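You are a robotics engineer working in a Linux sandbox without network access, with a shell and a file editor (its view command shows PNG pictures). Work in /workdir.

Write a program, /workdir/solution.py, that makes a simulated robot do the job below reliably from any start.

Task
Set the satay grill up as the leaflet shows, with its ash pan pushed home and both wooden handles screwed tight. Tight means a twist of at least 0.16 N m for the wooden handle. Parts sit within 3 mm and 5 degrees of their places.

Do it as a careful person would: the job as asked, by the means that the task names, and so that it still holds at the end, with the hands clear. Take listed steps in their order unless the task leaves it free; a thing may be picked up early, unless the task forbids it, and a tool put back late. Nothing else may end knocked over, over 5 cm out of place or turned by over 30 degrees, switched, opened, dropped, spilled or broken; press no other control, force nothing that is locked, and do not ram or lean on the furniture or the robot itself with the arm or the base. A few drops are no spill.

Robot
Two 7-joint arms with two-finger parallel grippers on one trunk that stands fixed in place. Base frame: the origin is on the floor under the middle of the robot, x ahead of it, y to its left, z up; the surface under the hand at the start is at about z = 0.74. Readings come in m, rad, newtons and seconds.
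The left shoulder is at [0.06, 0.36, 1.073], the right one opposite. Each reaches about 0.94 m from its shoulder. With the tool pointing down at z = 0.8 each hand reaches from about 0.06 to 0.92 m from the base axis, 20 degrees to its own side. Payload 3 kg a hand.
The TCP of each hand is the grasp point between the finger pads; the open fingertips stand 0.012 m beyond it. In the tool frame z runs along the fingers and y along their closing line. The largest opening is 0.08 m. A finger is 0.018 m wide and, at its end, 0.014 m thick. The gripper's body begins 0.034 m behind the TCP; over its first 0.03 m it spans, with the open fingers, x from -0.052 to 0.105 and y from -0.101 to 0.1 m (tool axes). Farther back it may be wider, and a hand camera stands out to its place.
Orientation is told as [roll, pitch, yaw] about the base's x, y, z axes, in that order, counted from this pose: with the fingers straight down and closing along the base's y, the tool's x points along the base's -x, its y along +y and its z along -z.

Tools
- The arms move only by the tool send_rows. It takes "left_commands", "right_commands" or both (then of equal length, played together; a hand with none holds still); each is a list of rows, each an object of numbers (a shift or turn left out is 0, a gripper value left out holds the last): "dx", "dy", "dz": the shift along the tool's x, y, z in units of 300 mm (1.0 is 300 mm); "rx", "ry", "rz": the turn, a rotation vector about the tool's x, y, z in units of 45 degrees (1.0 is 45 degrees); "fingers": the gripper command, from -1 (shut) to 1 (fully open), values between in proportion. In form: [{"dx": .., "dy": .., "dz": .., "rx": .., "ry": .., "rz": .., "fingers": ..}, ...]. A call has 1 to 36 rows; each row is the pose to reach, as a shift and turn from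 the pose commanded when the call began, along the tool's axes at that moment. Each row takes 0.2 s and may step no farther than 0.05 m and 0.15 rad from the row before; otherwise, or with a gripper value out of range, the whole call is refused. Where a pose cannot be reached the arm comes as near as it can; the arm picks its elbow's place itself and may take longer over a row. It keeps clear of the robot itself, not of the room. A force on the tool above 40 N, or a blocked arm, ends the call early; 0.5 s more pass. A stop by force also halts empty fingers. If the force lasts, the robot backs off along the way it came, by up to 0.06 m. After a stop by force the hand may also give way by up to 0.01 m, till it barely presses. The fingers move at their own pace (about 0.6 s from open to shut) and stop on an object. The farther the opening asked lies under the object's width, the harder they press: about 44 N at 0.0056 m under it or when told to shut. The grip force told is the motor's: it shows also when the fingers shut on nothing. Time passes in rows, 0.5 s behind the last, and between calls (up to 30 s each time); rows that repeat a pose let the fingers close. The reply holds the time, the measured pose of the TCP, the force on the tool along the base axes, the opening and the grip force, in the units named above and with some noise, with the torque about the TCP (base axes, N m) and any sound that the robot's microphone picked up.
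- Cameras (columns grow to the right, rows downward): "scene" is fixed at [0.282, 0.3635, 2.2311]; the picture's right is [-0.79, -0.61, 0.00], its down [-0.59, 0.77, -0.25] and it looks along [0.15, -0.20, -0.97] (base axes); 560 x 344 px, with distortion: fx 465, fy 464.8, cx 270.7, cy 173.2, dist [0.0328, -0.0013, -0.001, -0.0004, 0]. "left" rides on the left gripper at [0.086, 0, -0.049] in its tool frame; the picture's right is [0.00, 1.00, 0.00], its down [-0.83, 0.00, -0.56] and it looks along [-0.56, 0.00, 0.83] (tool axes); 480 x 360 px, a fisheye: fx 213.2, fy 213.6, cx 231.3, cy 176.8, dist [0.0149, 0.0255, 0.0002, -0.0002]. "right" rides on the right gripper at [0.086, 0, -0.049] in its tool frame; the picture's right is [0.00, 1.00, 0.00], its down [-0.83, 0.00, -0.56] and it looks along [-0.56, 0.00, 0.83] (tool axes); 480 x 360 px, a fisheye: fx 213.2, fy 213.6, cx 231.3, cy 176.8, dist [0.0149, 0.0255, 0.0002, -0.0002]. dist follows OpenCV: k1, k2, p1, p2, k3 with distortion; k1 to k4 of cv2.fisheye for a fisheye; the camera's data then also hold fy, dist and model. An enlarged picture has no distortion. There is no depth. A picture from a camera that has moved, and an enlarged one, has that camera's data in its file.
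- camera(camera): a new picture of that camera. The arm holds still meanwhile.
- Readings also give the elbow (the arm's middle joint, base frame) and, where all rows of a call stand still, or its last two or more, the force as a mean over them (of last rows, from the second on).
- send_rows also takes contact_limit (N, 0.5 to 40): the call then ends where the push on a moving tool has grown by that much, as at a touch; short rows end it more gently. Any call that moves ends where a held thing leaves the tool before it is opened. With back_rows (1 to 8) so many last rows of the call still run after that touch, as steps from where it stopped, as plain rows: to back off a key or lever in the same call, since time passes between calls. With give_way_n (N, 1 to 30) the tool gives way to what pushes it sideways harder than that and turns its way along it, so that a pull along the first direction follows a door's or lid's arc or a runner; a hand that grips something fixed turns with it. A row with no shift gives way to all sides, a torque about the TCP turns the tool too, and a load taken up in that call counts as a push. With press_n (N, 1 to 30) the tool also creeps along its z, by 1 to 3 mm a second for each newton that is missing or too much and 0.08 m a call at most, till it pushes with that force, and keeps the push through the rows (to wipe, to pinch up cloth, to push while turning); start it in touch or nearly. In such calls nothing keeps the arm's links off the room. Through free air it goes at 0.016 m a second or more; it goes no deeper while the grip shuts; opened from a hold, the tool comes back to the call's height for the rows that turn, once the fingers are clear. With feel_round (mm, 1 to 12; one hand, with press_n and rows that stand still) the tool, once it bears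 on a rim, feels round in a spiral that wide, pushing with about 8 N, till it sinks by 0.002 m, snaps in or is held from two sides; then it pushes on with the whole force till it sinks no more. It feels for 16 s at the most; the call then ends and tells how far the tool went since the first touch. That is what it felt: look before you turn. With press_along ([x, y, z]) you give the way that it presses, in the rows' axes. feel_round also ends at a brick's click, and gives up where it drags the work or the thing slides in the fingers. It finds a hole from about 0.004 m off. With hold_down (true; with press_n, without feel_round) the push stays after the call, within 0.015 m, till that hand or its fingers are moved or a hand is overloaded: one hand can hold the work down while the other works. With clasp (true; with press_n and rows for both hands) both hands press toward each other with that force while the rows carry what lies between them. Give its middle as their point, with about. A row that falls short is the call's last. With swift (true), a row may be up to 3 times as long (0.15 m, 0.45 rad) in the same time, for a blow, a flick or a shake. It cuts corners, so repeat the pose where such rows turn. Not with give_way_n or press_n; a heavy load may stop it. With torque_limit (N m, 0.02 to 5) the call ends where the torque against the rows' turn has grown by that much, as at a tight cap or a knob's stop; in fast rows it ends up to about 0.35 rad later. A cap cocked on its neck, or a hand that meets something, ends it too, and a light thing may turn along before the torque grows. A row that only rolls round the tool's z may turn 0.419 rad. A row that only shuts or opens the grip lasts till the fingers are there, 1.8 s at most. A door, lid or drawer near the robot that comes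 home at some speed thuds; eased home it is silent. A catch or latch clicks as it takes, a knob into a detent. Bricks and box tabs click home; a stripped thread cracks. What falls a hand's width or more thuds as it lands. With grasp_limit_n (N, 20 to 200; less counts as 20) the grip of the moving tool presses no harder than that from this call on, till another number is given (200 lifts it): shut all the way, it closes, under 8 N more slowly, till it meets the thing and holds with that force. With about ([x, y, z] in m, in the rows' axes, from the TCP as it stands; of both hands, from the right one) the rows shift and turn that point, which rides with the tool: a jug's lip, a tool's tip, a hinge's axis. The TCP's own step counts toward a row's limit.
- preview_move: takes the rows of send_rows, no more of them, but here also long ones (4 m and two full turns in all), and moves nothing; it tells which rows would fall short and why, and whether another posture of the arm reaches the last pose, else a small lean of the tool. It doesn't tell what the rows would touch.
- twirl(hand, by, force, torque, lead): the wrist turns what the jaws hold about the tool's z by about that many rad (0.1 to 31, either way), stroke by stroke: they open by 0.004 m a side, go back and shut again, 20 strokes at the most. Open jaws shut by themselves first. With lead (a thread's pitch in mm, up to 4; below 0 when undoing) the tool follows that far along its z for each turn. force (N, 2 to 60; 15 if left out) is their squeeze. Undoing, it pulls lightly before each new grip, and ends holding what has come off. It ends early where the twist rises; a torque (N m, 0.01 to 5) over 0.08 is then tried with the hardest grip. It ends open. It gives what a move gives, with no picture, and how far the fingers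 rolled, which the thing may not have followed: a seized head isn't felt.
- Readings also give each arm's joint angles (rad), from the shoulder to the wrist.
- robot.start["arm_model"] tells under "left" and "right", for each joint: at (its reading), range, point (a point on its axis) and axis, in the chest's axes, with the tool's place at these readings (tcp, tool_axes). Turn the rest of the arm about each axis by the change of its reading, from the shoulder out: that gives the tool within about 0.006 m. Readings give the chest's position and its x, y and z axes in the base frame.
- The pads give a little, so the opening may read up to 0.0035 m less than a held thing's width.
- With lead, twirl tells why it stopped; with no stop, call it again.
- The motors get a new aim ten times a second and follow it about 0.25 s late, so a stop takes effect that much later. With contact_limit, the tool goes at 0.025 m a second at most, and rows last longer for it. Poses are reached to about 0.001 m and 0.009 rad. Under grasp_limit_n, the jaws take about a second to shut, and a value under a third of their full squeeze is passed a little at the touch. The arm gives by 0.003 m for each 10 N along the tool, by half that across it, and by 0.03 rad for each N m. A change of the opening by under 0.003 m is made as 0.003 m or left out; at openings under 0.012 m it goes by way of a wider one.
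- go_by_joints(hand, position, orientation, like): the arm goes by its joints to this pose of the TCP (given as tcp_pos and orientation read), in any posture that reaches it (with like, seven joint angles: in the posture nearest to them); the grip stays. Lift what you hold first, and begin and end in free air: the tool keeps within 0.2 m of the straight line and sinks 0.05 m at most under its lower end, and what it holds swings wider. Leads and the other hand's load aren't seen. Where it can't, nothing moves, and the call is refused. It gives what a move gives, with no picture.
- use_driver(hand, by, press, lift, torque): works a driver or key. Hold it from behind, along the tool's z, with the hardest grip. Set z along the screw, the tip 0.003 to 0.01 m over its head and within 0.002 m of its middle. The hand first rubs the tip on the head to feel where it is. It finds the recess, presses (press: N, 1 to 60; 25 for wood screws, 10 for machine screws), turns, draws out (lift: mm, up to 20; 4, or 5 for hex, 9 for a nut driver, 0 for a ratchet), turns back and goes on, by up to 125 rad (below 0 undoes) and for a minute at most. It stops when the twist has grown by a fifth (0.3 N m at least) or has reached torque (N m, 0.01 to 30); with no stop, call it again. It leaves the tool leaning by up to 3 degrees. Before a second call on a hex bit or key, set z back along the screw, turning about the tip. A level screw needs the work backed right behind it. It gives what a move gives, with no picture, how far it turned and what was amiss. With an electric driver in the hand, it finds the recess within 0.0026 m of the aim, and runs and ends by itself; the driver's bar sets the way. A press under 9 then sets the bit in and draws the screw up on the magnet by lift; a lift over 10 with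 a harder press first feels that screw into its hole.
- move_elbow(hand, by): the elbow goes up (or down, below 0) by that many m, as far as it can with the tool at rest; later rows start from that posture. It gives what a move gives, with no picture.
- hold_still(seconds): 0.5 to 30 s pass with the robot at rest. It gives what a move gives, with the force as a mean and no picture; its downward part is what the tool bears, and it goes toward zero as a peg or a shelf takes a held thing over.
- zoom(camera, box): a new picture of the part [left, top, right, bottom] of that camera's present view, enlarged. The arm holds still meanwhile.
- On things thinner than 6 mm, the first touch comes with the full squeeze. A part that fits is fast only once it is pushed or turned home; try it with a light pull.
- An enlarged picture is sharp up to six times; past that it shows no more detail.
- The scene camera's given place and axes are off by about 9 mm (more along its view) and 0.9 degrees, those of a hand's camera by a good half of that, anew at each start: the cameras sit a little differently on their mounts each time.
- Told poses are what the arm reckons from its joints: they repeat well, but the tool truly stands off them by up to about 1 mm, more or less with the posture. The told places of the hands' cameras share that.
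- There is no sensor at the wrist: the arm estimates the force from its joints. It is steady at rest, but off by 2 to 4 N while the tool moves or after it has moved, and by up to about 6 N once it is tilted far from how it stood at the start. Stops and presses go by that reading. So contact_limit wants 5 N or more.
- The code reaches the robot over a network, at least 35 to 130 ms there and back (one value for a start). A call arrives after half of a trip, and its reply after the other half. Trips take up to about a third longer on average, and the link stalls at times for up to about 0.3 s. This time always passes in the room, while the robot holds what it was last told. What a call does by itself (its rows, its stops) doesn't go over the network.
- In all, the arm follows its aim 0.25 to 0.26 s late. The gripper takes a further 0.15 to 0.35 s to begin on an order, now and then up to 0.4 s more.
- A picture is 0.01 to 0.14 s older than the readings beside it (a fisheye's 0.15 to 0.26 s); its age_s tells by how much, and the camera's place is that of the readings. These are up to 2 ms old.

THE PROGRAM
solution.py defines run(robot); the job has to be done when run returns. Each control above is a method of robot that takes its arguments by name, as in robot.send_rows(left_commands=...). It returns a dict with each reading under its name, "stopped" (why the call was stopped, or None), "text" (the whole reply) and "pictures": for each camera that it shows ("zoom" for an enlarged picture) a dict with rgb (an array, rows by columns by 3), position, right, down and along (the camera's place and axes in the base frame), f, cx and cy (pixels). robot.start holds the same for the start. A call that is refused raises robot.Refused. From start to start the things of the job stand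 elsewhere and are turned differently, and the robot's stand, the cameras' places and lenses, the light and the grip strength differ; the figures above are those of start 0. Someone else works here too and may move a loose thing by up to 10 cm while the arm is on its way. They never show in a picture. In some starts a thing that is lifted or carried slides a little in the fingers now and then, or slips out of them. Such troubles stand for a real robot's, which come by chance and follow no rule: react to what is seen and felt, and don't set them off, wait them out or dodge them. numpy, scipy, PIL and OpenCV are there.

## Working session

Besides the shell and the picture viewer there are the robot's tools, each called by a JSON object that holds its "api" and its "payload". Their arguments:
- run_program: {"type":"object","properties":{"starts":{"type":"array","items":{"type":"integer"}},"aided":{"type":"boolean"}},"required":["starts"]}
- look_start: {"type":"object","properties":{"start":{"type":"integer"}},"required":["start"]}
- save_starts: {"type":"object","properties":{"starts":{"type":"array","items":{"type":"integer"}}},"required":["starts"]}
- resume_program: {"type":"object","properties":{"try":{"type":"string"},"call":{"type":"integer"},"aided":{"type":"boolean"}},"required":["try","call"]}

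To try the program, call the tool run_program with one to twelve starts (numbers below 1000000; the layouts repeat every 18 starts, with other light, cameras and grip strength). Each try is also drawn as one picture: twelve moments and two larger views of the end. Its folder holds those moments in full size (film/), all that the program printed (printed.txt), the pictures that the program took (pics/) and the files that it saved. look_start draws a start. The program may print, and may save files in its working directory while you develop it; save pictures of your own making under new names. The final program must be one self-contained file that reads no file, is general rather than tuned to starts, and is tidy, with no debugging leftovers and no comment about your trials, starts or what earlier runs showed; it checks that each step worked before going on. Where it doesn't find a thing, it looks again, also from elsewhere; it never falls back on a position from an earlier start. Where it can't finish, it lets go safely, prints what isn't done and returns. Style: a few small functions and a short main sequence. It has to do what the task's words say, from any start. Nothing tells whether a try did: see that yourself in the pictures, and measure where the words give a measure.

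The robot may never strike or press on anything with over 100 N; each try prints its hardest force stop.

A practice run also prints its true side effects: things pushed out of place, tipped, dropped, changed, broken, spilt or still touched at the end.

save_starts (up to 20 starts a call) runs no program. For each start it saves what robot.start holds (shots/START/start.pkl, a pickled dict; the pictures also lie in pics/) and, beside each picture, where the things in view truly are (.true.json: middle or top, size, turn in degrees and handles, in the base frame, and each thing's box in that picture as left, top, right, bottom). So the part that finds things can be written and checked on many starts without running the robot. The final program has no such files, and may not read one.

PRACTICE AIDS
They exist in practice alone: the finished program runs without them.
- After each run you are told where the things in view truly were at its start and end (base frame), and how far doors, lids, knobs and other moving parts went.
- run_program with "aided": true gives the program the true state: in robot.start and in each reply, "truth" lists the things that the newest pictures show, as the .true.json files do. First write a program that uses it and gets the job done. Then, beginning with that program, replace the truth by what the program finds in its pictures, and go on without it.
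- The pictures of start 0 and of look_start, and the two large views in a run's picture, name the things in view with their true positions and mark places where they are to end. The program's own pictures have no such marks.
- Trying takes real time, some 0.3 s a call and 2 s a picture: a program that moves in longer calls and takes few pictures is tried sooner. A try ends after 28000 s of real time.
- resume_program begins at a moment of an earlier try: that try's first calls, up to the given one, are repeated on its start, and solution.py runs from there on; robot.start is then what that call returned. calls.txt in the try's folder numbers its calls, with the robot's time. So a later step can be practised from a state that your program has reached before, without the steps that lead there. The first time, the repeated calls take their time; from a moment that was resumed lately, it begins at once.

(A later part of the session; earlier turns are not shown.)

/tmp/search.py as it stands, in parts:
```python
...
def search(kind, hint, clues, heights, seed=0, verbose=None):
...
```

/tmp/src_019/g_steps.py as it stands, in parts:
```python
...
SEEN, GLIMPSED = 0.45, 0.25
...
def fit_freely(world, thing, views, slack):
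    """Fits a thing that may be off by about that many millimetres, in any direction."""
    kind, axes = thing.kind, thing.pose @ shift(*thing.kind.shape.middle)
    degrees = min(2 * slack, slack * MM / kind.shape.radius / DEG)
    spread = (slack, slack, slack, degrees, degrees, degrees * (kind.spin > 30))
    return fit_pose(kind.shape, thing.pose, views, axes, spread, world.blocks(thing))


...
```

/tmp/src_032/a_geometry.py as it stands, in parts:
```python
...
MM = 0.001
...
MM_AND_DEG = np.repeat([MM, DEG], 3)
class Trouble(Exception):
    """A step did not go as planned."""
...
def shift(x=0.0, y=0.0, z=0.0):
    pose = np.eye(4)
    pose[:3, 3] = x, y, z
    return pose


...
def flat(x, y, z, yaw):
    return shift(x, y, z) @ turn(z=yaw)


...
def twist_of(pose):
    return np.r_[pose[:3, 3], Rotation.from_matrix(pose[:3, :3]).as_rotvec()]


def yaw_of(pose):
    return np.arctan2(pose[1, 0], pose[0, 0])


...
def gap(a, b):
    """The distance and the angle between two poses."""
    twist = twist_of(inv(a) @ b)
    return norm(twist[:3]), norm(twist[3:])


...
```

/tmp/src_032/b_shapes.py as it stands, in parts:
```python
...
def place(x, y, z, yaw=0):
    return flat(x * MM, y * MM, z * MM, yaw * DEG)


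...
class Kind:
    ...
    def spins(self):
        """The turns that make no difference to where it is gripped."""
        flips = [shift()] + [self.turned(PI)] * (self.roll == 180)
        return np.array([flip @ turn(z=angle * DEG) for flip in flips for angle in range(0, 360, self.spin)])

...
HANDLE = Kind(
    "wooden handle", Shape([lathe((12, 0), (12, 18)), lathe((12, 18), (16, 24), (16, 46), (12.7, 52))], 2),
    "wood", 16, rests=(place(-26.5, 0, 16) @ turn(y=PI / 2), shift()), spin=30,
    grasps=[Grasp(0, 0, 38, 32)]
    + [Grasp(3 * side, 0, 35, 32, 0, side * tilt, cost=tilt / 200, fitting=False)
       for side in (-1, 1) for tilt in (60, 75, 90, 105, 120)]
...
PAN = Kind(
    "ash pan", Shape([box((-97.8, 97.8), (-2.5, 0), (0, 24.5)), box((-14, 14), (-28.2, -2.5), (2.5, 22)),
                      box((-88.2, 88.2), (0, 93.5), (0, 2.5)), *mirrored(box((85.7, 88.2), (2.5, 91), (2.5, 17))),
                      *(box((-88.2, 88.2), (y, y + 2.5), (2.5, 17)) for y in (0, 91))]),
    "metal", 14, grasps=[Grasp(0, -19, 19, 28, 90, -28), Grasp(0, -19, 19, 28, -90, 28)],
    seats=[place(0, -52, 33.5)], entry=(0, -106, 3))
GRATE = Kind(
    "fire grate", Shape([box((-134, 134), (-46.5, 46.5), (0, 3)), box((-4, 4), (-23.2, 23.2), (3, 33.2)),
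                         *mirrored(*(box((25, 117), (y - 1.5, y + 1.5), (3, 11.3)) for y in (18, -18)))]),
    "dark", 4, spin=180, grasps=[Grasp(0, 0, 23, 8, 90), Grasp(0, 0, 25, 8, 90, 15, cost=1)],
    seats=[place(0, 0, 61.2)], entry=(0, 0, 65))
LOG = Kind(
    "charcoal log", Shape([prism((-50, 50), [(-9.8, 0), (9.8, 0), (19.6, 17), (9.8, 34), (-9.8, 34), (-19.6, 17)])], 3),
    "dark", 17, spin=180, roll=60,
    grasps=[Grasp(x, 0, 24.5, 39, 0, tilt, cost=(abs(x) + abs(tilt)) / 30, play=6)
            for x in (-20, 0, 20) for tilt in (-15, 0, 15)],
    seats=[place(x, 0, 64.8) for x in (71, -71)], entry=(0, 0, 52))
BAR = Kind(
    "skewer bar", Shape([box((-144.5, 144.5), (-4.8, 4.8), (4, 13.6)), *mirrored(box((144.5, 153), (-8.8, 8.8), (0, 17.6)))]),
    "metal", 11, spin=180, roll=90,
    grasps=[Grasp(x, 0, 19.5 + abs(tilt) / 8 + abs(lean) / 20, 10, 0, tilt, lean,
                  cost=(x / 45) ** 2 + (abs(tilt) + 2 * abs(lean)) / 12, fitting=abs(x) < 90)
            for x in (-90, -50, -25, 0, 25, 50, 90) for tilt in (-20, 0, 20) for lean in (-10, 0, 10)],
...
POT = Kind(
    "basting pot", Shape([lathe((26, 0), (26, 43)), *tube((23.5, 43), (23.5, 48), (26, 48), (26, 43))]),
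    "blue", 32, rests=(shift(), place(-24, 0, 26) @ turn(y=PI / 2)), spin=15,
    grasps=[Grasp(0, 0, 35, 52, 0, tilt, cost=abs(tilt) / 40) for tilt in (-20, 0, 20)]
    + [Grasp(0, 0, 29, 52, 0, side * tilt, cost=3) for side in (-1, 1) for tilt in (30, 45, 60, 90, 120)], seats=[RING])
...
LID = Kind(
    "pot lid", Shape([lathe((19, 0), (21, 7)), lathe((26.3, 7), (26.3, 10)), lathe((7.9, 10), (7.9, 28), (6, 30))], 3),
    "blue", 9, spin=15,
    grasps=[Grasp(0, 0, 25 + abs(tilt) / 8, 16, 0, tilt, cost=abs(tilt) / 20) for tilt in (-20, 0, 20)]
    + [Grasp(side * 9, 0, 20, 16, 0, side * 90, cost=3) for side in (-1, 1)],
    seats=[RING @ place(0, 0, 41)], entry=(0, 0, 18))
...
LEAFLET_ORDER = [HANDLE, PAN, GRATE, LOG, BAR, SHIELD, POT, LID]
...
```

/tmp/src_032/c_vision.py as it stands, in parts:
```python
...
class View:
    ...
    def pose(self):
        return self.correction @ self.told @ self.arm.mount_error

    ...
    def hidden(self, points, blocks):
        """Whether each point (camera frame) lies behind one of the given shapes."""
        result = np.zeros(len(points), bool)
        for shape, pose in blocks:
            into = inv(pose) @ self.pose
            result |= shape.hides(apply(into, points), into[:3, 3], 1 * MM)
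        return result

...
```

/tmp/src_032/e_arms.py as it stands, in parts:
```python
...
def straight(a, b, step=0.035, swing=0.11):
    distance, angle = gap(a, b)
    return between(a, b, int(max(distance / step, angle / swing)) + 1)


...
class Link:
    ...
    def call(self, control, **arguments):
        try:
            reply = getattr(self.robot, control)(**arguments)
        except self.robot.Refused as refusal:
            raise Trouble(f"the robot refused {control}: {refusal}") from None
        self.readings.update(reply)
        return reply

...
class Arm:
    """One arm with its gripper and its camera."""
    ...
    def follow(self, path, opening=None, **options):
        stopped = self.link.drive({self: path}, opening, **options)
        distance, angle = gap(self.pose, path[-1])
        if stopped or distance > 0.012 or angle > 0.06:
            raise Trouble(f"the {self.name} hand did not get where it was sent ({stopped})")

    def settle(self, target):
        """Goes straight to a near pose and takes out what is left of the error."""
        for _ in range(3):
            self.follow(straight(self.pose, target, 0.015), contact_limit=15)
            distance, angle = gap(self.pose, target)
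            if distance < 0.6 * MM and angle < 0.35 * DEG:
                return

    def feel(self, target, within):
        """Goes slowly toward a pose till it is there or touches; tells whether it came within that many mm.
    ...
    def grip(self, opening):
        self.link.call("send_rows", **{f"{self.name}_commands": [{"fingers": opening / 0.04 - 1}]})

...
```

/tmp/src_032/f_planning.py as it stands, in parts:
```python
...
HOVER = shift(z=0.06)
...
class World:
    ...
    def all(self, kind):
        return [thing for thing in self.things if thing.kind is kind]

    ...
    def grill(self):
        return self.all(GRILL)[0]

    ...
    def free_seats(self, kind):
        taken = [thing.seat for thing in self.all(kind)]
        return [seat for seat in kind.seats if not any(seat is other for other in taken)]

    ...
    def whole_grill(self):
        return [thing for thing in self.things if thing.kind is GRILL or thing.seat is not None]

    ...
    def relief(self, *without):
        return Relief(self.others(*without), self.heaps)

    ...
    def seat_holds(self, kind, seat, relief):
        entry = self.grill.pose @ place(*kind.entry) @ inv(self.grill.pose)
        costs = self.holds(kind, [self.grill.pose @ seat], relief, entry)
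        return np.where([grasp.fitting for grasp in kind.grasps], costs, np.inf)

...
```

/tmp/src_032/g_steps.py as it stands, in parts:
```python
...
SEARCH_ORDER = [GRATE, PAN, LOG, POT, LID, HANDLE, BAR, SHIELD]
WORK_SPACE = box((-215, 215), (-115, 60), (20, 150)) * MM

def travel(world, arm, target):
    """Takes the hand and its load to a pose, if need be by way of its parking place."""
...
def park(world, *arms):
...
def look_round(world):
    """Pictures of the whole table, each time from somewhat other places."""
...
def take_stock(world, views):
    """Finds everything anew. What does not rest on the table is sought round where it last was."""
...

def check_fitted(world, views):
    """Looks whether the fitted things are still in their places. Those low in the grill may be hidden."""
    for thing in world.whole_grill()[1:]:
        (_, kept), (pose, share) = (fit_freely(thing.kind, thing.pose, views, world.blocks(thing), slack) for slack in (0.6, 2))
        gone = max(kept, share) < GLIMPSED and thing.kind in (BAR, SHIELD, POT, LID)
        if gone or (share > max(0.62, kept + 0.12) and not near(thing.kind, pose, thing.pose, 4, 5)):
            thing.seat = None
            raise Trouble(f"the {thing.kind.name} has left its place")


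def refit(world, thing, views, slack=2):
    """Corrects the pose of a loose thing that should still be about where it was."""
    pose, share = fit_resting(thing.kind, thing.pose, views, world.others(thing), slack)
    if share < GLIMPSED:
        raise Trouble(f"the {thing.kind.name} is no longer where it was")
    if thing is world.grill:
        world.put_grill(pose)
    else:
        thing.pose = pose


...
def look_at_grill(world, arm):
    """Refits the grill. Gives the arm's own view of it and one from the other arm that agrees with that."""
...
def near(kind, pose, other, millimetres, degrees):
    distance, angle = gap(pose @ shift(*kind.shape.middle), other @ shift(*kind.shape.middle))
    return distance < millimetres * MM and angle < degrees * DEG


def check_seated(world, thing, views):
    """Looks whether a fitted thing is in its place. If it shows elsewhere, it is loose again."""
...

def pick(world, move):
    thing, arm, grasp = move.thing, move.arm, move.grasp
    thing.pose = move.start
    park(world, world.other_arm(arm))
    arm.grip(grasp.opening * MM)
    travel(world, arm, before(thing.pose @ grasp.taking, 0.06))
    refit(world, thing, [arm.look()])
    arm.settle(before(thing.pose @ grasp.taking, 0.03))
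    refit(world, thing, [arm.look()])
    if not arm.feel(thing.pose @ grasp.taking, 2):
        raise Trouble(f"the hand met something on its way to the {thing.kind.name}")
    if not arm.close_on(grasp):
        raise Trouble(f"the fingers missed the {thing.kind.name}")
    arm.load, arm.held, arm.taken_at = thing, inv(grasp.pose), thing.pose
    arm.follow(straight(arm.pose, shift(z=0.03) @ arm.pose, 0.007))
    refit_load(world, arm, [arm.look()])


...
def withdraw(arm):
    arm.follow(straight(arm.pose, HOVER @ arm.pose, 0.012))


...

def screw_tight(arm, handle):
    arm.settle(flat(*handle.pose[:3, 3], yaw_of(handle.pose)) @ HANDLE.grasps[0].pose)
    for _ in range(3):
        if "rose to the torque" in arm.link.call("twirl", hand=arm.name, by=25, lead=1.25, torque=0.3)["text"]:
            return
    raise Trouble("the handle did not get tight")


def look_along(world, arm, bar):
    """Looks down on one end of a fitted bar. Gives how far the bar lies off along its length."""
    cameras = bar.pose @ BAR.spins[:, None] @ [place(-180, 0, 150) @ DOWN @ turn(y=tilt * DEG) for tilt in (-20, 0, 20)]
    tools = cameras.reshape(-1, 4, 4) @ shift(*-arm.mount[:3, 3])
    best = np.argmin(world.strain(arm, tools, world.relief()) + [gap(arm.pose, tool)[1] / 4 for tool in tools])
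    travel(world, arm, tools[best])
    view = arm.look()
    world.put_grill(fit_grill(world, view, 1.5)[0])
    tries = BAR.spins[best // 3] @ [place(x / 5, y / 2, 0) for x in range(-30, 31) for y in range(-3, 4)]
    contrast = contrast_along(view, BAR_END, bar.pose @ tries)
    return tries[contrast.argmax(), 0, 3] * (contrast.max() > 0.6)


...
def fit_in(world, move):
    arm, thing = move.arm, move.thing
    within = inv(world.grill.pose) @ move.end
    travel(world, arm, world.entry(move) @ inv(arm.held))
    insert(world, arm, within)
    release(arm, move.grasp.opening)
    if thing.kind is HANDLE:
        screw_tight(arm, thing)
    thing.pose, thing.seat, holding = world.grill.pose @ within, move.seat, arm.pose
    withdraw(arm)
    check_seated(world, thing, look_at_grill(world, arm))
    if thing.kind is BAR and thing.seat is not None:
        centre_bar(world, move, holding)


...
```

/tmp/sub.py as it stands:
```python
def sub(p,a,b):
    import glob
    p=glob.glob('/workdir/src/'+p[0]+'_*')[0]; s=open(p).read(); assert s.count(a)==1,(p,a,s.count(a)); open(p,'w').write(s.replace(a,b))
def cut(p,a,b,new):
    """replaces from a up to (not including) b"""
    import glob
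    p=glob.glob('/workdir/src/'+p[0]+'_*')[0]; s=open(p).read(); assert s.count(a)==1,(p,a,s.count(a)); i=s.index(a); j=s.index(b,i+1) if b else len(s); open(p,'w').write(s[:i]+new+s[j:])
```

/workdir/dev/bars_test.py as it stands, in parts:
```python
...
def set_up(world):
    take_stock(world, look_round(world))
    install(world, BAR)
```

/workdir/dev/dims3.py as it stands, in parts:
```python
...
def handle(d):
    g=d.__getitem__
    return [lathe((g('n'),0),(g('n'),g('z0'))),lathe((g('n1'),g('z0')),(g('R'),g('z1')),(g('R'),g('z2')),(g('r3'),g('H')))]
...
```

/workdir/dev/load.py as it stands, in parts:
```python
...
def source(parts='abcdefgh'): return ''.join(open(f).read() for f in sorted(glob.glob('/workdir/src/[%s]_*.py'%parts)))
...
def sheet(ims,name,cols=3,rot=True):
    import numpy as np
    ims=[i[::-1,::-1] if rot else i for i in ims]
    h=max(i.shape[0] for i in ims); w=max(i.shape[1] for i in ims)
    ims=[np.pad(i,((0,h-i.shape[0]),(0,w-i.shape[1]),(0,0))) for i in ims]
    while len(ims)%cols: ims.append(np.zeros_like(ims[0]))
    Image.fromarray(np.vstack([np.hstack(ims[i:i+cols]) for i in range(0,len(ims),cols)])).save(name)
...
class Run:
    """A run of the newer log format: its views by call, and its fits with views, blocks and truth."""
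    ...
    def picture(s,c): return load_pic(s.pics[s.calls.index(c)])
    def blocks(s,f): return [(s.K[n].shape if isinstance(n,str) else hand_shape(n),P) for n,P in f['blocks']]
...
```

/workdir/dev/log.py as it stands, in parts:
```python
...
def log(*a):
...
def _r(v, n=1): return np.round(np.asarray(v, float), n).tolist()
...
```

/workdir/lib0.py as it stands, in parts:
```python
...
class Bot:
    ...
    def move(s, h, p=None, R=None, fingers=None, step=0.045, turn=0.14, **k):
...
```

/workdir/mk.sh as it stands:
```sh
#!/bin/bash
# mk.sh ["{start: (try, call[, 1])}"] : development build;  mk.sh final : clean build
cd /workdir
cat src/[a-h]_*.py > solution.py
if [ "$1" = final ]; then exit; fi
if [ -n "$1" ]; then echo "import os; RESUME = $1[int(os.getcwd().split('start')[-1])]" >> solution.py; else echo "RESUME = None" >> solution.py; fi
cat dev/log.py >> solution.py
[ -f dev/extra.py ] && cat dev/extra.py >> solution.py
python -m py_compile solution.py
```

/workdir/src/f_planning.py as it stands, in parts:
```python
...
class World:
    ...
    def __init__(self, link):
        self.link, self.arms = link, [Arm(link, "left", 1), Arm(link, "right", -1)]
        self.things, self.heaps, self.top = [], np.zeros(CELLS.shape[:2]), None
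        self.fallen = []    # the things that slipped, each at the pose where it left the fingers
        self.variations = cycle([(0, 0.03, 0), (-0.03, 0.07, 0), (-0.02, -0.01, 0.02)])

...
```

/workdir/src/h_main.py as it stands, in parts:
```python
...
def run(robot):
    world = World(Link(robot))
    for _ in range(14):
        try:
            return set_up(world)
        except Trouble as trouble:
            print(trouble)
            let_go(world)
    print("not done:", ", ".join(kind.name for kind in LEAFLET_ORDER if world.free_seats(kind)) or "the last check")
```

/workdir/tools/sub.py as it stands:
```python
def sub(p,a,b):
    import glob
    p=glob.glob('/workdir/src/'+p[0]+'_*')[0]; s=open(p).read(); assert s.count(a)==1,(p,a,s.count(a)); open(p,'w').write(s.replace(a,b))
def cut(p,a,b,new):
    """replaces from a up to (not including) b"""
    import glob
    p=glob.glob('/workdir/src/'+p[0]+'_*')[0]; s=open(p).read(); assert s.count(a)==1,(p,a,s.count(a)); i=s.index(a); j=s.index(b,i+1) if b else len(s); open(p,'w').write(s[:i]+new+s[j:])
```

```bash
cd /workdir; cat > /tmp/e1.py <<'EOF'
exec(open('/workdir/tools/sub.py').read())
cut('g','def check_fitted(world, views):','def refit(world, thing','''def fast(world, thing):
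    """Whether a fitted thing is screwed tight, shut in by the grill or covered by another."""
    covered = any(other.seat is not None for other in world.all(COVERS.get(thing.kind)))
    return covered or (thing.kind in (HANDLE, PAN) and thing is not world.untight)


def check_fitted(world, views):
    """Looks whether the fitted things that can come out are still in their places. Those low in the grill may be hidden."""
    for thing in [thing for thing in world.whole_grill()[1:] if not fast(world, thing)]:
        (_, kept), (pose, share) = (fit_freely(thing.kind, thing.pose, views, world.blocks(thing), slack) for slack in (0.6, 2))
        gone = max(kept, share) < GLIMPSED and thing.kind not in (GRATE, LOG)
        if gone or (share > max(0.62, kept + 0.12) and not near(thing.kind, pose, thing.pose, 4, 5)):
            thing.seat = None
            raise Trouble(f"the {thing.kind.name} has left its place")


''')
sub('g','WORK_SPACE = box','COVERS = {GRATE: LOG, LOG: BAR, POT: LID}\nWORK_SPACE = box')
sub('f','''        self.variations = cycle''','''        self.untight = None     # the handle that is on its stud but not yet known to be tight
        self.variations = cycle''')
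sub('f','self.fallen = []    # the things','self.fallen = []        # the things')
cut('g','def screw_tight(arm, handle):','def look_along(','''def screw_tight(world, arm, handle):
    """Turns a handle till the twist has risen to well over what is asked."""
    world.untight = handle
    for _ in range(3):
        if stopped := arm.link.call("twirl", hand=arm.name, by=25, lead=1.25, torque=0.3)["stopped"]:
            break
    if "rose to the torque" not in str(stopped):
        raise Trouble(f"the handle did not get tight ({stopped})")
    world.untight = None


def screw_again(world, handle):
    """Comes back to a handle whose screwing was cut short."""
    costs = world.seat_holds(HANDLE, handle.seat, world.relief(handle))[:, 0, :, 0]
    side, spin = np.unravel_index(costs.argmin(), costs.shape)
    arm, hold = world.arms[side], handle.seat @ HANDLE.spins[spin] @ HANDLE.grasps[0].pose
    park(world, *world.arms)
    arm.grip(0.05)
    travel(world, arm, HOVER @ world.grill.pose @ hold)
    look_at_grill(world, arm)
    arm.settle(shift(z=0.035) @ world.grill.pose @ hold)
    if not arm.feel(world.grill.pose @ hold, 2):
        raise Trouble("the hand met something on its way to the handle")
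    screw_tight(world, arm, handle)
    withdraw(arm)
    check_seated(world, handle, look_at_grill(world, arm))


''')
sub('g','''    if thing.kind is HANDLE:
        screw_tight(arm, thing)
    thing.pose, thing.seat, holding = world.grill.pose @ within, move.seat, arm.pose
    withdraw(arm)
''','''    holding = flat(*thing.pose[:3, 3], yaw_of(thing.pose)) @ move.grasp.pose if thing.kind is HANDLE else arm.pose
    thing.pose, thing.seat = world.grill.pose @ within, move.seat
    if thing.kind is HANDLE:
        world.untight = thing
        arm.settle(holding)
        screw_tight(world, arm)
    withdraw(arm)
''')
sub('g','''def screw_tight(world, arm, handle):
    """Turns a handle till the twist has risen to well over what is asked."""
    world.untight = handle
''','''def screw_tight(world, arm):
    """Turns the handle between the fingers till the twist has risen to well over what is asked."""
''')
sub('g','    screw_tight(world, arm, handle)\n','    screw_tight(world, arm)\n')
sub('h','''    take_stock(world, look_round(world))
''','''    take_stock(world, look_round(world))
    if world.untight in world.whole_grill():
        screw_again(world, world.untight)
''')
sub('h','''    print("not done:", ", ".join(kind.name for kind in LEAFLET_ORDER if world.free_seats(kind)) or "the last check")''',
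'''    undone = [kind.name for kind in LEAFLET_ORDER if world.free_seats(kind) or (kind is HANDLE and world.untight)]
    print("not done:", ", ".join(undone) or "the last check")''')
sub('g','''    arm.follow(straight(arm.pose, shift(z=0.03) @ arm.pose, 0.007))
    refit_load''','''    arm.follow(straight(arm.pose, freed(world, thing) @ grasp.pose, 0.007))
    refit_load''')
sub('g','''def pick(world, move):''','''def freed(world, thing):
    """The pose to which a thing is first taken: up, or else, for an ash pan in its slot, out."""
    slot = world.grill.pose @ PAN.seats[0]
    if thing.kind is PAN and abs(thing.pose - slot)[2, 3] < 0.012 and near(PAN, thing.pose, slot, 95, 20):
        return slot @ place(*PAN.entry)
    return shift(z=0.03) @ thing.pose


def pick(world, move):''')
EOF
python /tmp/e1.py; grep -n "def pick" -A22 src/g_steps.py
```

```text
177:def pick(world, move):
178-    thing, arm, grasp = move.thing, move.arm, move.grasp
179-    thing.pose = move.start
180-    park(world, world.other_arm(arm))
181-    arm.grip(grasp.opening * MM)
182-    travel(world, arm, before(thing.pose @ grasp.taking, 0.06))
183-    refit(world, thing, [arm.look()])
184-    arm.settle(before(thing.pose @ grasp.taking, 0.03))
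185-    refit(world, thing, [arm.look()])
186-    if not arm.feel(thing.pose @ grasp.taking, 2):
187-        raise Trouble(f"the hand met something on its way to the {thing.kind.name}")
188-    if not arm.close_on(grasp):
189-        raise Trouble(f"the fingers missed the {thing.kind.name}")
190-    arm.load, arm.held, arm.taken_at = thing, inv(grasp.pose), thing.pose
191-    arm.follow(straight(arm.pose, freed(world, thing) @ grasp.pose, 0.007))
192-    refit_load(world, arm, [arm.look()])
193-
194-
195-def release(arm, opening):
196-    if arm.load:
197-        arm.load.pose, arm.load = arm.pose @ arm.held, None
198-    arm.grip(opening * MM)
199-
```

```bash
cd /workdir; cat > /tmp/e2.py <<'EOF'
exec(open('/workdir/tools/sub.py').read())
cut('g','def freed(world, thing):','def pick(','''def way_out(world, thing):
    """The shift that frees a thing: upward or, for an ash pan in its slot, outward."""
    slot = world.grill.pose @ PAN.seats[0]
    if thing.kind is PAN and abs(thing.pose - slot)[2, 3] < 0.012 and near(PAN, thing.pose, slot, 95, 20):
        return slot @ place(*PAN.entry) @ inv(thing.pose)
    return shift(z=0.03)


''')
sub('g','freed(world, thing) @ grasp.pose','way_out(world, thing) @ arm.pose')
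EOF
python /tmp/e2.py
cat > dev/extra.py <<'EOF'

_install = install
def install(world, kind):
    if kind is GRATE: raise RuntimeError('enough')
    _install(world, kind)
_refit_load = refit_load
def refit_load(world, arm, views):
    try: _refit_load(world, arm, views)
    except Trouble as e: log('refit_load trouble', e); raise
    log('   in grill', _r(twist_of(inv(world.grill.pose @ arm.load.kind.seats[0]) @ arm.load.pose) / MM_AND_DEG))
_feel = Arm.feel
def feel(self, target, within):
    r = _feel(self, target, within); log('   feel', r, _r(gap(self.pose, target)[0] / MM)); return r
Arm.feel = feel
EOF
./mk.sh
```

```text
(no output)
```

{"api": "run_program", "payload": {"starts": [1009], "aided": true}}

```text
start 1009: the program ran to its end; ended at 1603 s after 521 calls; force stops 0; side effects: grill grip0 on the floor; picture: runs/038_start1009/film.png
truly, at the start (base frame, m): satay grill middle [0.673, 0.057, 0.798], turned -91.0 degrees; ash pan middle [0.49, 0.062, 0.752], turned -91.0 degrees; fire grate middle [0.687, 0.353, 0.757], turned 2.0 degrees; charcoal log middle [0.44, 0.264, 0.757], turned -54.0 degrees; skewer bar middle [0.603, -0.211, 0.749], turned 174.0 degrees; charcoal log middle [0.525, 0.232, 0.757], turned -95.0 degrees; skewer bar middle [0.634, -0.295, 0.749], turned 10.0 degrees; wind shield middle [0.563, 0.495, 0.788], turned -35.0 degrees; basting pot middle [0.598, -0.409, 0.764], turned -162.0 degrees; basting pot lid middle [0.48, -0.393, 0.755], turned 54.0 degrees; wooden handle middle [0.52, -0.132, 0.756], turned -51.0 degrees; wooden handle middle [0.757, -0.426, 0.756], turned -169.0 degrees; slotted block middle [0.563, 0.495, 0.753], turned -125.0 degrees
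truly, at the end (base frame, m): satay grill middle [0.673, 0.057, 0.798], turned -91.0 degrees; ash pan middle [0.49, 0.062, 0.752], turned -91.0 degrees; fire grate middle [0.687, 0.353, 0.757], turned 2.0 degrees; charcoal log middle [0.44, 0.264, 0.757], turned -54.0 degrees; skewer bar middle [0.603, -0.211, 0.749], turned 174.0 degrees; charcoal log middle [0.525, 0.232, 0.757], turned -95.0 degrees; skewer bar middle [0.634, -0.295, 0.749], turned 10.0 degrees; wind shield middle [0.563, 0.495, 0.788], turned -35.0 degrees; basting pot middle [0.598, -0.409, 0.764], turned -162.0 degrees; basting pot lid middle [0.48, -0.393, 0.755], turned 54.0 degrees; wooden handle middle [0.086, -0.376, 0.016], turned 41.0 degrees; wooden handle middle [0.697, -0.141, 0.847], turned -56.0 degrees; slotted block middle [0.563, 0.495, 0.753], turned -125.0 degrees
the wooden handle is no longer where it was
a wooden handle was not found
a wooden handle was not found
a wooden handle was not found
a wooden handle was not found
a wooden handle was not found
a wooden handle was not found
a wooden handle was not found
a wooden handle was not found
a wooden handle was not found
a wooden handle was not found
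a wooden handle was not found
a wooden handle was not found
a wooden handle was not found
not done: wooden handle, ash pan, fire grate, charcoal log, skewer bar, wind shield, basting pot, pot lid
```

```bash
cd /workdir; cut -c1-260 runs/038_start1009/log.txt | head -80; sed -n 1,110p runs/038_start1009/calls.txt | tr '\n' ';'
```

```text
[0 0s] START 12:58:17 vm 2 /workdir/runs/038_start1009
[0 0s] LOOK_ROUND
[9 27s]    move_elbow {'hand': 'left', 'by': 0.2}  left hand out of reach, approached as far as the arm can: row 1 [([0.2, 0.2, -0.5], 0.0801)]
[29 72s] TAKE_STOCK
[29 72s]   found grill grate pan log log pot lid handle handle bar bar block shield [[2.0, 0.1, 1.4, -0.3, 0.3, 0.0], [1.5, 0.6, -4.4, -0.6, -0.4, 1.2]] cpu 78
[29 72s] INSTALL wooden handle
[29 72s] PICK wooden handle right grasp [8] from [0.73, -0.432, 0.756] to [0.611, -0.08, 0.797] spot dq [[0.5, -0.5], [-0.0, 0.0]]
[32 109s]    fit refit wooden handle q 0.86 chg [-1.0, 0.9, -0.0, -0.0, -0.0, -0.7] err [-2.8, 0.6, 0.0] tilt 90/90.0 yaw -169.0/162.5
[36 113s]    fit refit wooden handle q 0.68 chg [-1.1, -0.9, -0.0, -0.0, 0.0, -0.7] err [-3.9, -0.3, 0.0] tilt 90/90.0 yaw -169.0/161.8
[37 116s]    feel True 0.4
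[40 119s]    fit refit_load wooden handle q 0.70 chg [0.8, 0.2, -0.8, -0.0, -0.3, 0.0] err [-3.1, 0.7, 0.2] tilt 90/90.1 yaw -81.0/83.9
[40 119s]    fit wide wooden handle q 0.73 chg [1.7, 0.3, -1.6, -0.0, 0.6, 0.0] err [-2.2, 0.8, 0.9] tilt 90/89.2 yaw -81.0/177.5
[40 119s]    in grill [289.6, 36.6, -33.7, -60.3, -74.7, -60.5]
[40 119s] PUT_ASIDE
[43 127s]    fit refit_load wooden handle q 0.62 chg [0.4, 0.8, 0.0, -0.0, 0.0, -0.0] err [-2.2, 0.5, -4.3] tilt 0/0.2 yaw 150.0/148.4
[43 127s]    fit wide wooden handle q 0.83 chg [2.3, 1.2, -1.3, -0.0, 1.7, 0.1] err [-3.3, 0.7, -2.3] tilt 0/1.6 yaw 150.0/148.4
[43 127s]    in grill [-59.2, -87.1, 10.7, 1.6, 1.1, -120.4]
[47 132s]    feel True 0.5
[49 135s] PICK wooden handle right grasp [0] from [0.611, -0.08, 0.797] to [0.698, -0.141, 0.82] seat dq [[0.5, -0.5], [0.7, -0.8]]
[52 142s]    fit refit wooden handle q 0.60 chg [0.9, 1.6, 0.0, 0.0, 0.0, 0.0] err [-1.7, 1.8, -0.6] tilt 0/0.0 yaw 151.0/28.8
[56 146s]    fit refit wooden handle q 0.71 chg [0.2, 0.2, 0.0, 0.0, 0.0, 0.0] err [-1.5, 2.0, -0.6] tilt 0/0.0 yaw 151.0/28.8
[57 149s]    feel True 0.4
[60 152s]    fit refit_load wooden handle q 0.65 chg [-0.8, 0.3, -0.3, 0.0, -0.4, 0.0] err [-0.7, 1.1, -0.8] tilt 0/0.3 yaw 151.0/28.5
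[60 152s]    fit wide wooden handle q 0.68 chg [-1.3, 0.4, -0.1, 0.0, -0.8, 0.0] err [-0.3, 1.5, -1.0] tilt 0/0.7 yaw 151.0/28.5
[60 152s]    in grill [-61.2, -86.1, 7.2, 0.3, 0.1, 119.7]
[60 152s] FIT_IN
[63 159s]    fit side grill q 0.82 chg [1.0, 1.8, 2.7, 0.2, -0.2, -0.0] err [1.7, -1.2, 2.6] tilt 0/0.3 yaw -91.0/-91.3
[63 159s]    fit own grill q 0.84 chg [-1.7, -4.2, 0.0, 0.1, -0.1, -0.1] err [-2.2, 0.4, -0.0] tilt 0/0.1 yaw -91.0/-91.4
[63 159s]    fit refit_load wooden handle q 0.84 chg [-1.9, 0.3, -0.4, 0.0, -0.5, -0.0] err [-1.9, 1.2, 0.1] tilt 0/0.5 yaw -59.0/178.7
[63 159s]    fit wide wooden handle q 0.85 chg [-2.0, 0.3, -0.4, 0.1, -0.5, -0.0] err [-2.0, 1.2, 0.1] tilt 0/0.5 yaw -59.0/178.7
[63 159s]    in grill [0.7, 0.7, 24.8, -0.3, -0.5, -89.9]
[64 160s] FEEL_ONTO_STUD right
[65 162s]    feel True 0.6
[67 164s] SCREW_TIGHT right
[68 239s]    twirl {'hand': 'right', 'by': 25, 'lead': 1.25, 'torque': 0.3} the twist at the wrist rose to the torque asked for fingers rolled: 18.57 / strokes: 8 [([1.2, 1.5, -0.1], 0.049)]
[71 241s]    fit side grill q 0.82 chg [1.4, 3.5, 2.5, 0.2, -0.1, -0.0] err [1.3, -1.2, 2.4] tilt 0/0.2 yaw -91.0/-91.5
[71 241s]    fit own grill q 0.77 chg [-2.4, -2.9, 1.1, -0.0, -0.0, -0.3] err [-1.4, 1.3, 1.1] tilt 0/0.0 yaw -91.0/-91.7
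[71 241s]    fit check_seated wooden handle q 0.70 chg [-0.1, -0.3, -0.4, -0.4, 0.1, -0.0] err [-1.7, 1.8, -0.3] tilt 0/0.4 yaw -56.0/178.3
[71 241s] PICK wooden handle right grasp [11] from [0.537, -0.153, 0.756] to [0.477, -0.1, 0.756] spot dq [[0.5, -0.5], [-0.1, 0.1]]
[74 250s]    fit refit wooden handle q 1.00 chg [-1.4, 1.3, -0.0, -0.0, -0.0, 0.9] err [-0.6, 0.9, 0.0] tilt 90/90.0 yaw -51.0/38.6
[78 254s]    fit refit wooden handle q 1.00 chg [0.7, 0.5, -0.0, 0.0, -0.0, -0.1] err [0.1, 1.4, 0.0] tilt 90/90.0 yaw -51.0/38.5
[79 257s]    feel True 0.6
[82 260s]    fit refit_load wooden handle q 0.97 chg [0.6, 0.1, -0.6, 0.0, 0.0, -0.0] err [-0.4, 1.4, -0.1] tilt 90/89.9 yaw 74.0/38.4
[82 260s]    fit wide wooden handle q 0.96 chg [1.0, 0.1, -0.8, 0.1, -0.2, -0.0] err [-0.6, 1.2, 0.1] tilt 90/89.9 yaw 74.0/38.4
[82 260s]    in grill [16.2, -159.0, -35.3, -45.6, -97.5, 97.8]
[82 260s] PUT_ASIDE
[84 264s]    fit refit_load wooden handle q 0.93 chg [-0.4, 0.5, -0.4, 0.0, -0.0, -0.0] err [-1.2, 2.2, 0.7] tilt 90/90.1 yaw -122.0/89.7
[84 264s]    fit wide wooden handle q 0.96 chg [-0.5, 0.6, -0.3, 0.0, 0.1, -0.0] err [-1.3, 2.3, 0.6] tilt 90/90.2 yaw -122.0/89.7
[84 264s]    in grill [-33.0, -220.6, -34.4, -1.8, 126.9, -126.5]
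[88 269s]    send_rows {'contact_limit': 10} stopped in row 6 (right hand): the force on the tool changed by as much as was asked; the   [([2.8, 1.6, -0.5], 0.0526)]
[88 269s]    feel True 1.7
[90 273s] PICK wooden handle left grasp [6] from [0.477, -0.1, 0.756] to [0.45, 0.45, 0.74] spot dq [[0.5, -0.5], [-0.4, 0.3]]
[95 293s]    move_elbow {'hand': 'left', 'by': 0.2}  left hand out of reach, approached as far as the arm can: row 1 / heard: thud [([0.5, -0.8, 0.2], 0.0409)]
[96 293s]    fit refit wooden handle q 0.01 chg [0.4, 0.7, 0.0, 0.0, 0.0, -0.7] err [-246.1, 41.7, -91.0] tilt 0/90.0 yaw -56.0/-64.2
[96 293s] TROUBLE in pick the wooden handle is no longer where it was
[96 293s] TROUBLE in install the wooden handle is no longer where it was
[96 293s] LET_GO
[100 299s] LOOK_ROUND
[103 311s]    go_by_joints {'before': [-2.466, 0.218, 1.831, 2.229, 0.157, 1.052, -1.857], 'after': [-0.686, -0.052, 0.009, 2.22, 0.384, 1.1, -2.026]}  UNTWIST [([0.4, -0.1, -1.6], 0.049)]
[111 332s]    move_elbow {'hand': 'left', 'by': 0.2}  left hand out of reach, approached as far as the arm can: row 1 [([1.6, -0.2, -1.3], 0.0801)]
[125 365s]    move_elbow {'hand': 'right', 'by': 0.2}  right hand out of reach, approached as far as the arm can: row 1 [([1.5, 1.5, -0.8], 0.0798)]
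[132 378s] TAKE_STOCK
[132 378s]   anywhere wooden handle NOT FOUND
[132 378s] TROUBLE in take_stock a wooden handle was not found
[132 378s] LET_GO
[136 412s] LOOK_ROUND
[143 431s]    move_elbow {'hand': 'left', 'by': 0.2}  left hand out of reach, approached as far as the arm can: row 1 [([0.3, -0.3, -0.6], 0.0801)]
[157 464s]    move_elbow {'hand': 'right', 'by': 0.2}  right hand out of reach, approached as far as the arm can: row 1 [([1.0, 1.3, 0.4], 0.0798)]
[164 477s] TAKE_STOCK
[164 477s]   anywhere wooden handle NOT FOUND
[164 477s] TROUBLE in take_stock a wooden handle was not found
[164 477s] LET_GO
[168 510s] LOOK_ROUND
[175 530s]    move_elbow {'hand': 'left', 'by': 0.2}  left hand out of reach, approached as far as the arm can: row 1 [([-0.1, -0.4, -0.9], 0.0801)]
[189 563s]    move_elbow {'hand': 'right', 'by': 0.2}  right hand out of reach, approached as far as the arm can: row 1 [([1.4, 0.4, 0.1], 0.0798)]
[196 576s] TAKE_STOCK
[196 576s]   anywhere wooden handle NOT FOUND
[196 576s] TROUBLE in take_stock a wooden handle was not found
[196 576s] LET_GO
[200 609s] LOOK_ROUND
1 4.3 s send_rows;2 8.1 s send_rows;3 12.5 s send_rows;4 12.6 s camera;5 16.0 s send_rows;6 16.1 s camera;7 23.9 s send_rows;8 25.9 s send_rows;9 27.4 s move_elbow;10 27.5 s camera;11 32.1 s send_rows;12 32.2 s camera;13 36.8 s send_rows;14 36.9 s camera;15 40.7 s send_rows;16 40.8 s camera;17 45.2 s send_rows;18 45.3 s camera;19 48.7 s send_rows;20 48.8 s camera;21 56.6 s send_rows;22 58.5 s send_rows;23 58.6 s camera;24 63.3 s send_rows;25 63.3 s camera;26 68.0 s send_rows;27 68.0 s camera;28 71.9 s send_rows;29 71.9 s camera;30 103.1 s send_rows;31 109.4 s send_rows;32 109.4 s camera;33 111.4 s send_rows;34 112.3 s send_rows;35 113.3 s send_rows;36 113.3 s camera;37 115.8 s send_rows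;38 116.9 s send_rows;39 118.7 s send_rows;40 118.7 s camera;41 124.7 s send_rows;42 126.7 s move_elbow;43 126.7 s camera;44 128.3 s send_rows;45 129.3 s send_rows;46 130.2 s send_rows;47 132.0 s send_rows;48 132.9 s send_rows;49 134.7 s send_rows;50 135.8 s send_rows;51 142.2 s send_rows;52 142.2 s camera;53 144.2 s send_rows;54 145.2 s send_rows;55 146.2 s send_rows;56 146.2 s camera;57 148.7 s send_rows;58 149.8 s send_rows;59 151.6 s send_rows;60 151.6 s camera;61 158.6 s send_rows;62 158.7 s camera;63 158.7 s zoom;64 160.4 s send_rows;65 162.2 s send_rows;66 163.2 s send_rows;67 164.1 s send_rows;68 239.2 s twirl;69 240.9 s send_rows;70 241.0 s camera;71 241.1 s zoom;72 247.3 s send_rows;73 250.3 s send_rows;74 250.4 s camera;75 252.4 s send_rows;76 253.3 s send_rows;77 254.3 s send_rows;78 254.3 s camera;79 256.7 s send_rows;80 258.4 s send_rows;81 260.2 s send_rows;82 260.2 s camera;83 263.7 s send_rows;84 263.8 s camera;85 265.3 s send_rows;86 266.2 s send_rows;87 267.3 s send_rows;88 269.1 s send_rows;89 270.6 s send_rows;90 272.6 s send_rows;91 282.4 s send_rows;92 283.5 s send_rows;93 284.7 s send_rows;94 291.2 s send_rows;95 293.2 s move_elbow;96 293.3 s camera;97 294.3 s send_rows;98 295.1 s send_rows;99 297.8 s send_rows;100 298.8 s send_rows;101 304.9 s send_rows;102 306.9 s move_elbow;103 310.7 s go_by_joints;104 312.0 s send_rows;105 316.3 s send_rows;106 316.3 s camera;107 319.8 s send_rows;108 319.8 s camera;109 327.7 s send_rows;110 329.6 s send_rows;
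```

View /workdir/runs/038_start1009/film.png

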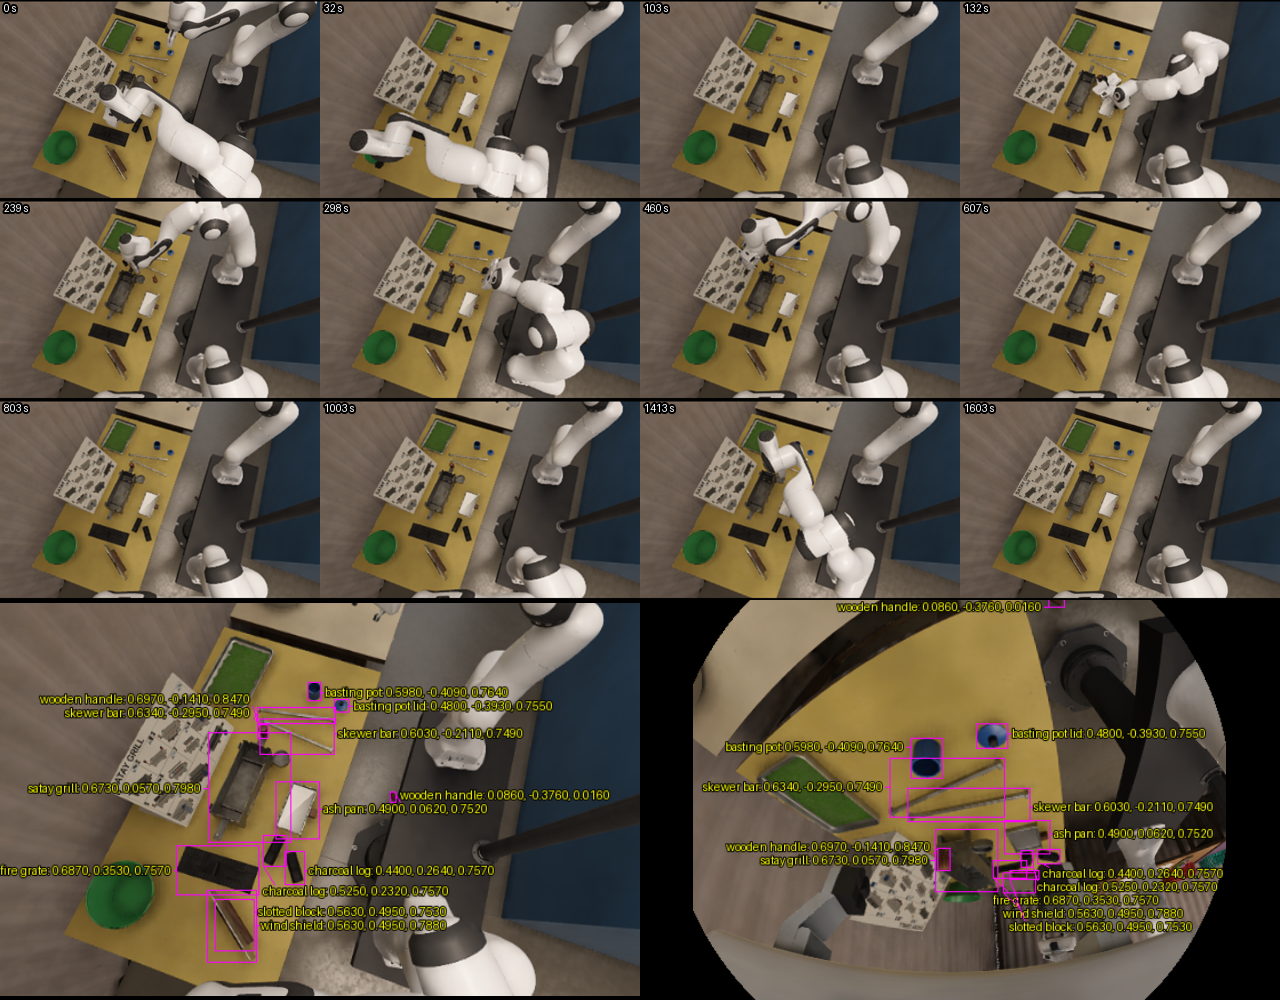

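```bash
cd /workdir; ls runs/038_start1009/film; cat > /tmp/z1.py <<'EOF'
import glob,re
for f in sorted(glob.glob('/workdir/runs/*/log.txt')):
    L=open(f).read().split('\n')
    for i,l in enumerate(L):
        m=re.search(r'PICK wooden handle (\w+) grasp \[(\d+)\] from (\[.*?\]) to (\[.*?\]) spot',l)
        if m and abs(eval(m[4])[2]-0.756)<0.002:
            nxt=[j for j in range(i+1,len(L)) if 'PICK wooden' in L[j]]
            out=[x for x in L[i+1:(nxt[0] if nxt else len(L))] if 'stopped' in x or 'TROUBLE' in x]
            fits=[x for x in L[nxt[0]:nxt[0]+6] if 'fit refit wooden' in x] if nxt else []
            last=[x for x in L[i+1:(nxt[0] if nxt else len(L))] if 'refit_load' in x][-1:]
            print(f.split('/')[-2],m[1],m[2],m[4],'yaw',[x.split('/')[-1] for x in last],'stops',len(out),[re.search(r'q .*?\]',x)[0] for x in fits])
EOF
python /tmp/z1.py; grep -h "PICK wooden" runs/0[23]*/log.txt | sed -E 's/.*grasp \[([0-9]+)\] from \[.*, (0\.[0-9]+)\] to \[.*, (0\.[0-9]+)\] (spot|seat).*/\1 \2 \3 \4/' | sort | uniq -c | sort -rn | head -30; sed -n 70,100p runs/032_start1009/calls.txt | tr '\n' ';'
```

```text
00_0s.png
01_32s.png
02_103s.png
03_132s.png
04_239s.png
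05_298s.png
06_460s.png
07_607s.png
08_803s.png
09_1003s.png
10_1413s.png
11_1603s.png
019_start64 right 4 [0.613, -0.523, 0.756] yaw ['170.6'] stops 0 ['q 0.77 chg [1.8, 3.6, 0.0, 0.0, 0.0, 0.2]', 'q 0.68 chg [0.0, 0.2, -0.0, -0.0, -0.0, -0.3]']
019_start65 right 10 [0.563, -0.327, 0.756] yaw [] stops 2 ['q 0.93 chg [-0.3, -0.3, 0.0, 0.0, -0.0, 0.5]']
019_start65 right 10 [0.563, -0.327, 0.756] yaw [] stops 1 ['q 0.94 chg [-0.5, 0.1, 0.0, 0.0, 0.0, 0.8]']
019_start65 right 10 [0.563, -0.327, 0.756] yaw [] stops 1 ['q 0.93 chg [-0.1, 0.4, 0.0, -0.0, 0.0, 0.2]', 'q 0.96 chg [-0.3, 0.1, 0.0, 0.0, 0.0, 0.2]']
019_start65 right 10 [0.563, -0.327, 0.756] yaw [] stops 1 ['q 0.92 chg [-0.3, -0.7, 0.0, 0.0, -0.0, 0.6]']
019_start65 right 10 [0.563, -0.327, 0.756] yaw ['116.7'] stops 0 ['q 0.84 chg [-3.2, 1.4, -0.0, -0.0, -0.0, 0.3]']
019_start70 right 2 [0.477, -0.15, 0.756] yaw ['168.5'] stops 0 ['q 0.71 chg [-2.2, 3.1, 0.0, 0.0, -0.0, -0.5]', 'q 0.62 chg [-0.7, -0.1, 0.0, 0.0, 0.0, 0.2]']
023_start72 right 4 [0.537, -0.277, 0.756] yaw ['164.8'] stops 0 ['q 0.83 chg [1.0, 2.2, 0.0, 0.0, 0.0, -0.1]', 'q 0.81 chg [-0.2, -0.2, 0.0, 0.0, -0.0, 0.5]']
023_start75 right 3 [0.463, -0.323, 0.756] yaw ['-100.5'] stops 0 ['q 0.85 chg [-1.0, 0.6, 0.0, 0.0, -0.0, -0.1]']
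023_start84 right 4 [0.427, -0.237, 0.756] yaw ['-19.4'] stops 1 ['q 0.79 chg [0.8, 2.5, 0.0, 0.0, -0.0, 0.3]', 'q 0.66 chg [0.2, -0.2, -0.0, 0.0, -0.0, -0.4]']
023_start88 right 2 [0.477, -0.15, 0.756] yaw ['-134.6'] stops 1 ['q 0.73 chg [0.6, 5.1, 0.0, 0.0, 0.0, 0.2]', 'q 0.75 chg [0.0, -0.4, 0.0, 0.0, 0.0, -0.9]']
023_start89 left 10 [0.427, -0.137, 0.756] yaw ['-115.6'] stops 0 ['q 0.79 chg [-2.7, -1.1, 0.0, 0.0, 0.0, -0.1]', 'q 0.73 chg [0.2, 0.0, 0.0, -0.0, 0.0, -0.8]']
027_start36 right 1 [0.477, -0.413, 0.756] yaw ['120.1'] stops 0 ['q 0.99 chg [-1.1, -0.2, -0.0, -0.0, -0.0, -0.6]', 'q 1.00 chg [0.4, 0.3, -0.0, -0.0, 0.0, 0.0]']
027_start36 right 1 [0.487, -0.477, 0.756] yaw ['29.7'] stops 0 []
027_start46 right 1 [0.577, -0.463, 0.756] yaw ['120.3'] stops 0 ['q 0.98 chg [-0.7, 0.6, 0.0, 0.0, -0.0, 0.4]', 'q 0.93 chg [0.5, -0.0, 0.0, 0.0, 0.0, -0.6]']
027_start46 right 1 [0.574, -0.5, 0.756] yaw ['90.8'] stops 0 []
027_start47 right 1 [0.527, -0.463, 0.756] yaw ['120.2'] stops 0 ['q 1.00 chg [-1.9, -0.2, -0.0, -0.0, -0.0, 1.0]', 'q 0.86 chg [0.5, 0.5, 0.0, 0.0, -0.0, 0.2]']
027_start47 right 0 [0.573, -0.337, 0.756] yaw ['-0.1'] stops 0 []
027_start52 right 0 [0.427, -0.387, 0.756] yaw ['2.5'] stops 2 ['q 1.00 chg [-1.5, 0.5, 0.0, 0.0, -0.0, 0.2]', 'q 1.00 chg [0.2, 0.3, 0.0, 0.0, 0.0, 0.0]']
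027_start52 right 0 [0.427, -0.387, 0.756] yaw ['90.5'] stops 0 []
030_start217 right 11 [0.477, -0.1, 0.756] yaw ['89.6'] stops 1 ['q 0.79 chg [-0.1, 4.8, 0.0, 0.0, 0.0, -0.1]', 'q 0.69 chg [0.1, 0.1, 0.0, 0.0, 0.0, 1.4]']
030_start226 right 4 [0.677, -0.337, 0.756] yaw ['-53.8'] stops 0 ['q 0.81 chg [1.4, -2.5, 0.0, 0.0, 0.0, -0.1]', 'q 0.57 chg [-0.4, 0.7, 0.0, 0.0, -0.0, 0.0]']
030_start227 right 12 [0.563, -0.277, 0.756] yaw ['-30.1'] stops 0 ['q 0.79 chg [3.4, -4.4, -0.0, -0.0, 0.0, 0.1]', 'q 0.81 chg [0.5, -0.3, 0.0, 0.0, 0.0, -1.5]']
030_start232 right 2 [0.473, -0.163, 0.756] yaw ['148.1'] stops 1 ['q 0.84 chg [-0.3, 2.7, 0.0, 0.0, 0.0, 0.1]', 'q 0.75 chg [-0.3, 0.1, 0.0, -0.0, -0.0, 0.3]']
030_start233 left 10 [0.427, -0.137, 0.756] yaw ['-24.2'] stops 0 ['q 0.82 chg [-2.7, -4.0, 0.0, 0.0, 0.0, -0.7]', 'q 0.75 chg [0.4, 1.0, 0.0, 0.0, 0.0, -0.6]']
038_start1009 right 11 [0.477, -0.1, 0.756] yaw ['89.7'] stops 1 ['q 0.01 chg [0.4, 0.7, 0.0, 0.0, 0.0, -0.7]']
     27 6 0.756 0.74 spot
     21 0 0.797 0.82 seat
     20 0 0.74 0.82 seat
     13 7 0.756 0.797 spot
     12 8 0.756 0.797 spot
      5 1 0.756 0.756 spot
      3 4 0.756 0.756 spot
      3 2 0.756 0.798 spot
      3 0 0.756 0.756 spot
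      2 2 0.756 0.797 spot
      2 2 0.756 0.756 spot
      2 11 0.756 0.756 spot
      2 10 0.756 0.756 spot
      2 0 0.798 0.821 seat
      2 0 0.798 0.82 seat
      2 0 0.74 0.819 seat
      1 8 0.761 0.797 spot
      1 7 0.766 0.797 spot
      1 6 0.756 0.798 spot
      1 3 0.768 0.756 spot
      1 12 0.756 0.756 spot
      1 1 0.756 0.797 spot
      1 0 0.822 0.82 seat
      1 0 0.797 0.822 seat
      1 0 0.74 0.822 seat
      1 0 0.74 0.821 seat
      1 0 0.74 0.818 seat
70 243.5 s send_rows;71 246.6 s send_rows;72 246.6 s camera;73 248.7 s send_rows;74 249.6 s send_rows;75 249.7 s camera;76 252.1 s send_rows;77 253.7 s send_rows;78 255.5 s send_rows;79 255.5 s camera;80 259.0 s send_rows;81 259.1 s camera;82 260.5 s send_rows;83 261.5 s send_rows;84 262.4 s send_rows;85 264.2 s send_rows;86 266.1 s send_rows;87 268.1 s send_rows;88 277.5 s send_rows;89 278.6 s send_rows;90 279.8 s send_rows;91 286.3 s send_rows;92 288.3 s move_elbow;93 288.3 s camera;94 290.4 s send_rows;95 291.3 s send_rows;96 292.3 s send_rows;97 292.3 s camera;98 294.8 s send_rows;99 295.9 s send_rows;100 297.7 s send_rows;
```

```bash
cd /workdir; cat > /tmp/z2.py <<'EOF'
exec(open('/workdir/dev/load.py').read()); exec(source('abcdefg'))
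R=Run('038_start1009')
sheet([R.picture(c)['rgb'] for c in (78,82,84,96)],'/tmp/a.png',cols=2)
EOF
python /tmp/z2.py
```

```text
(no output)
```

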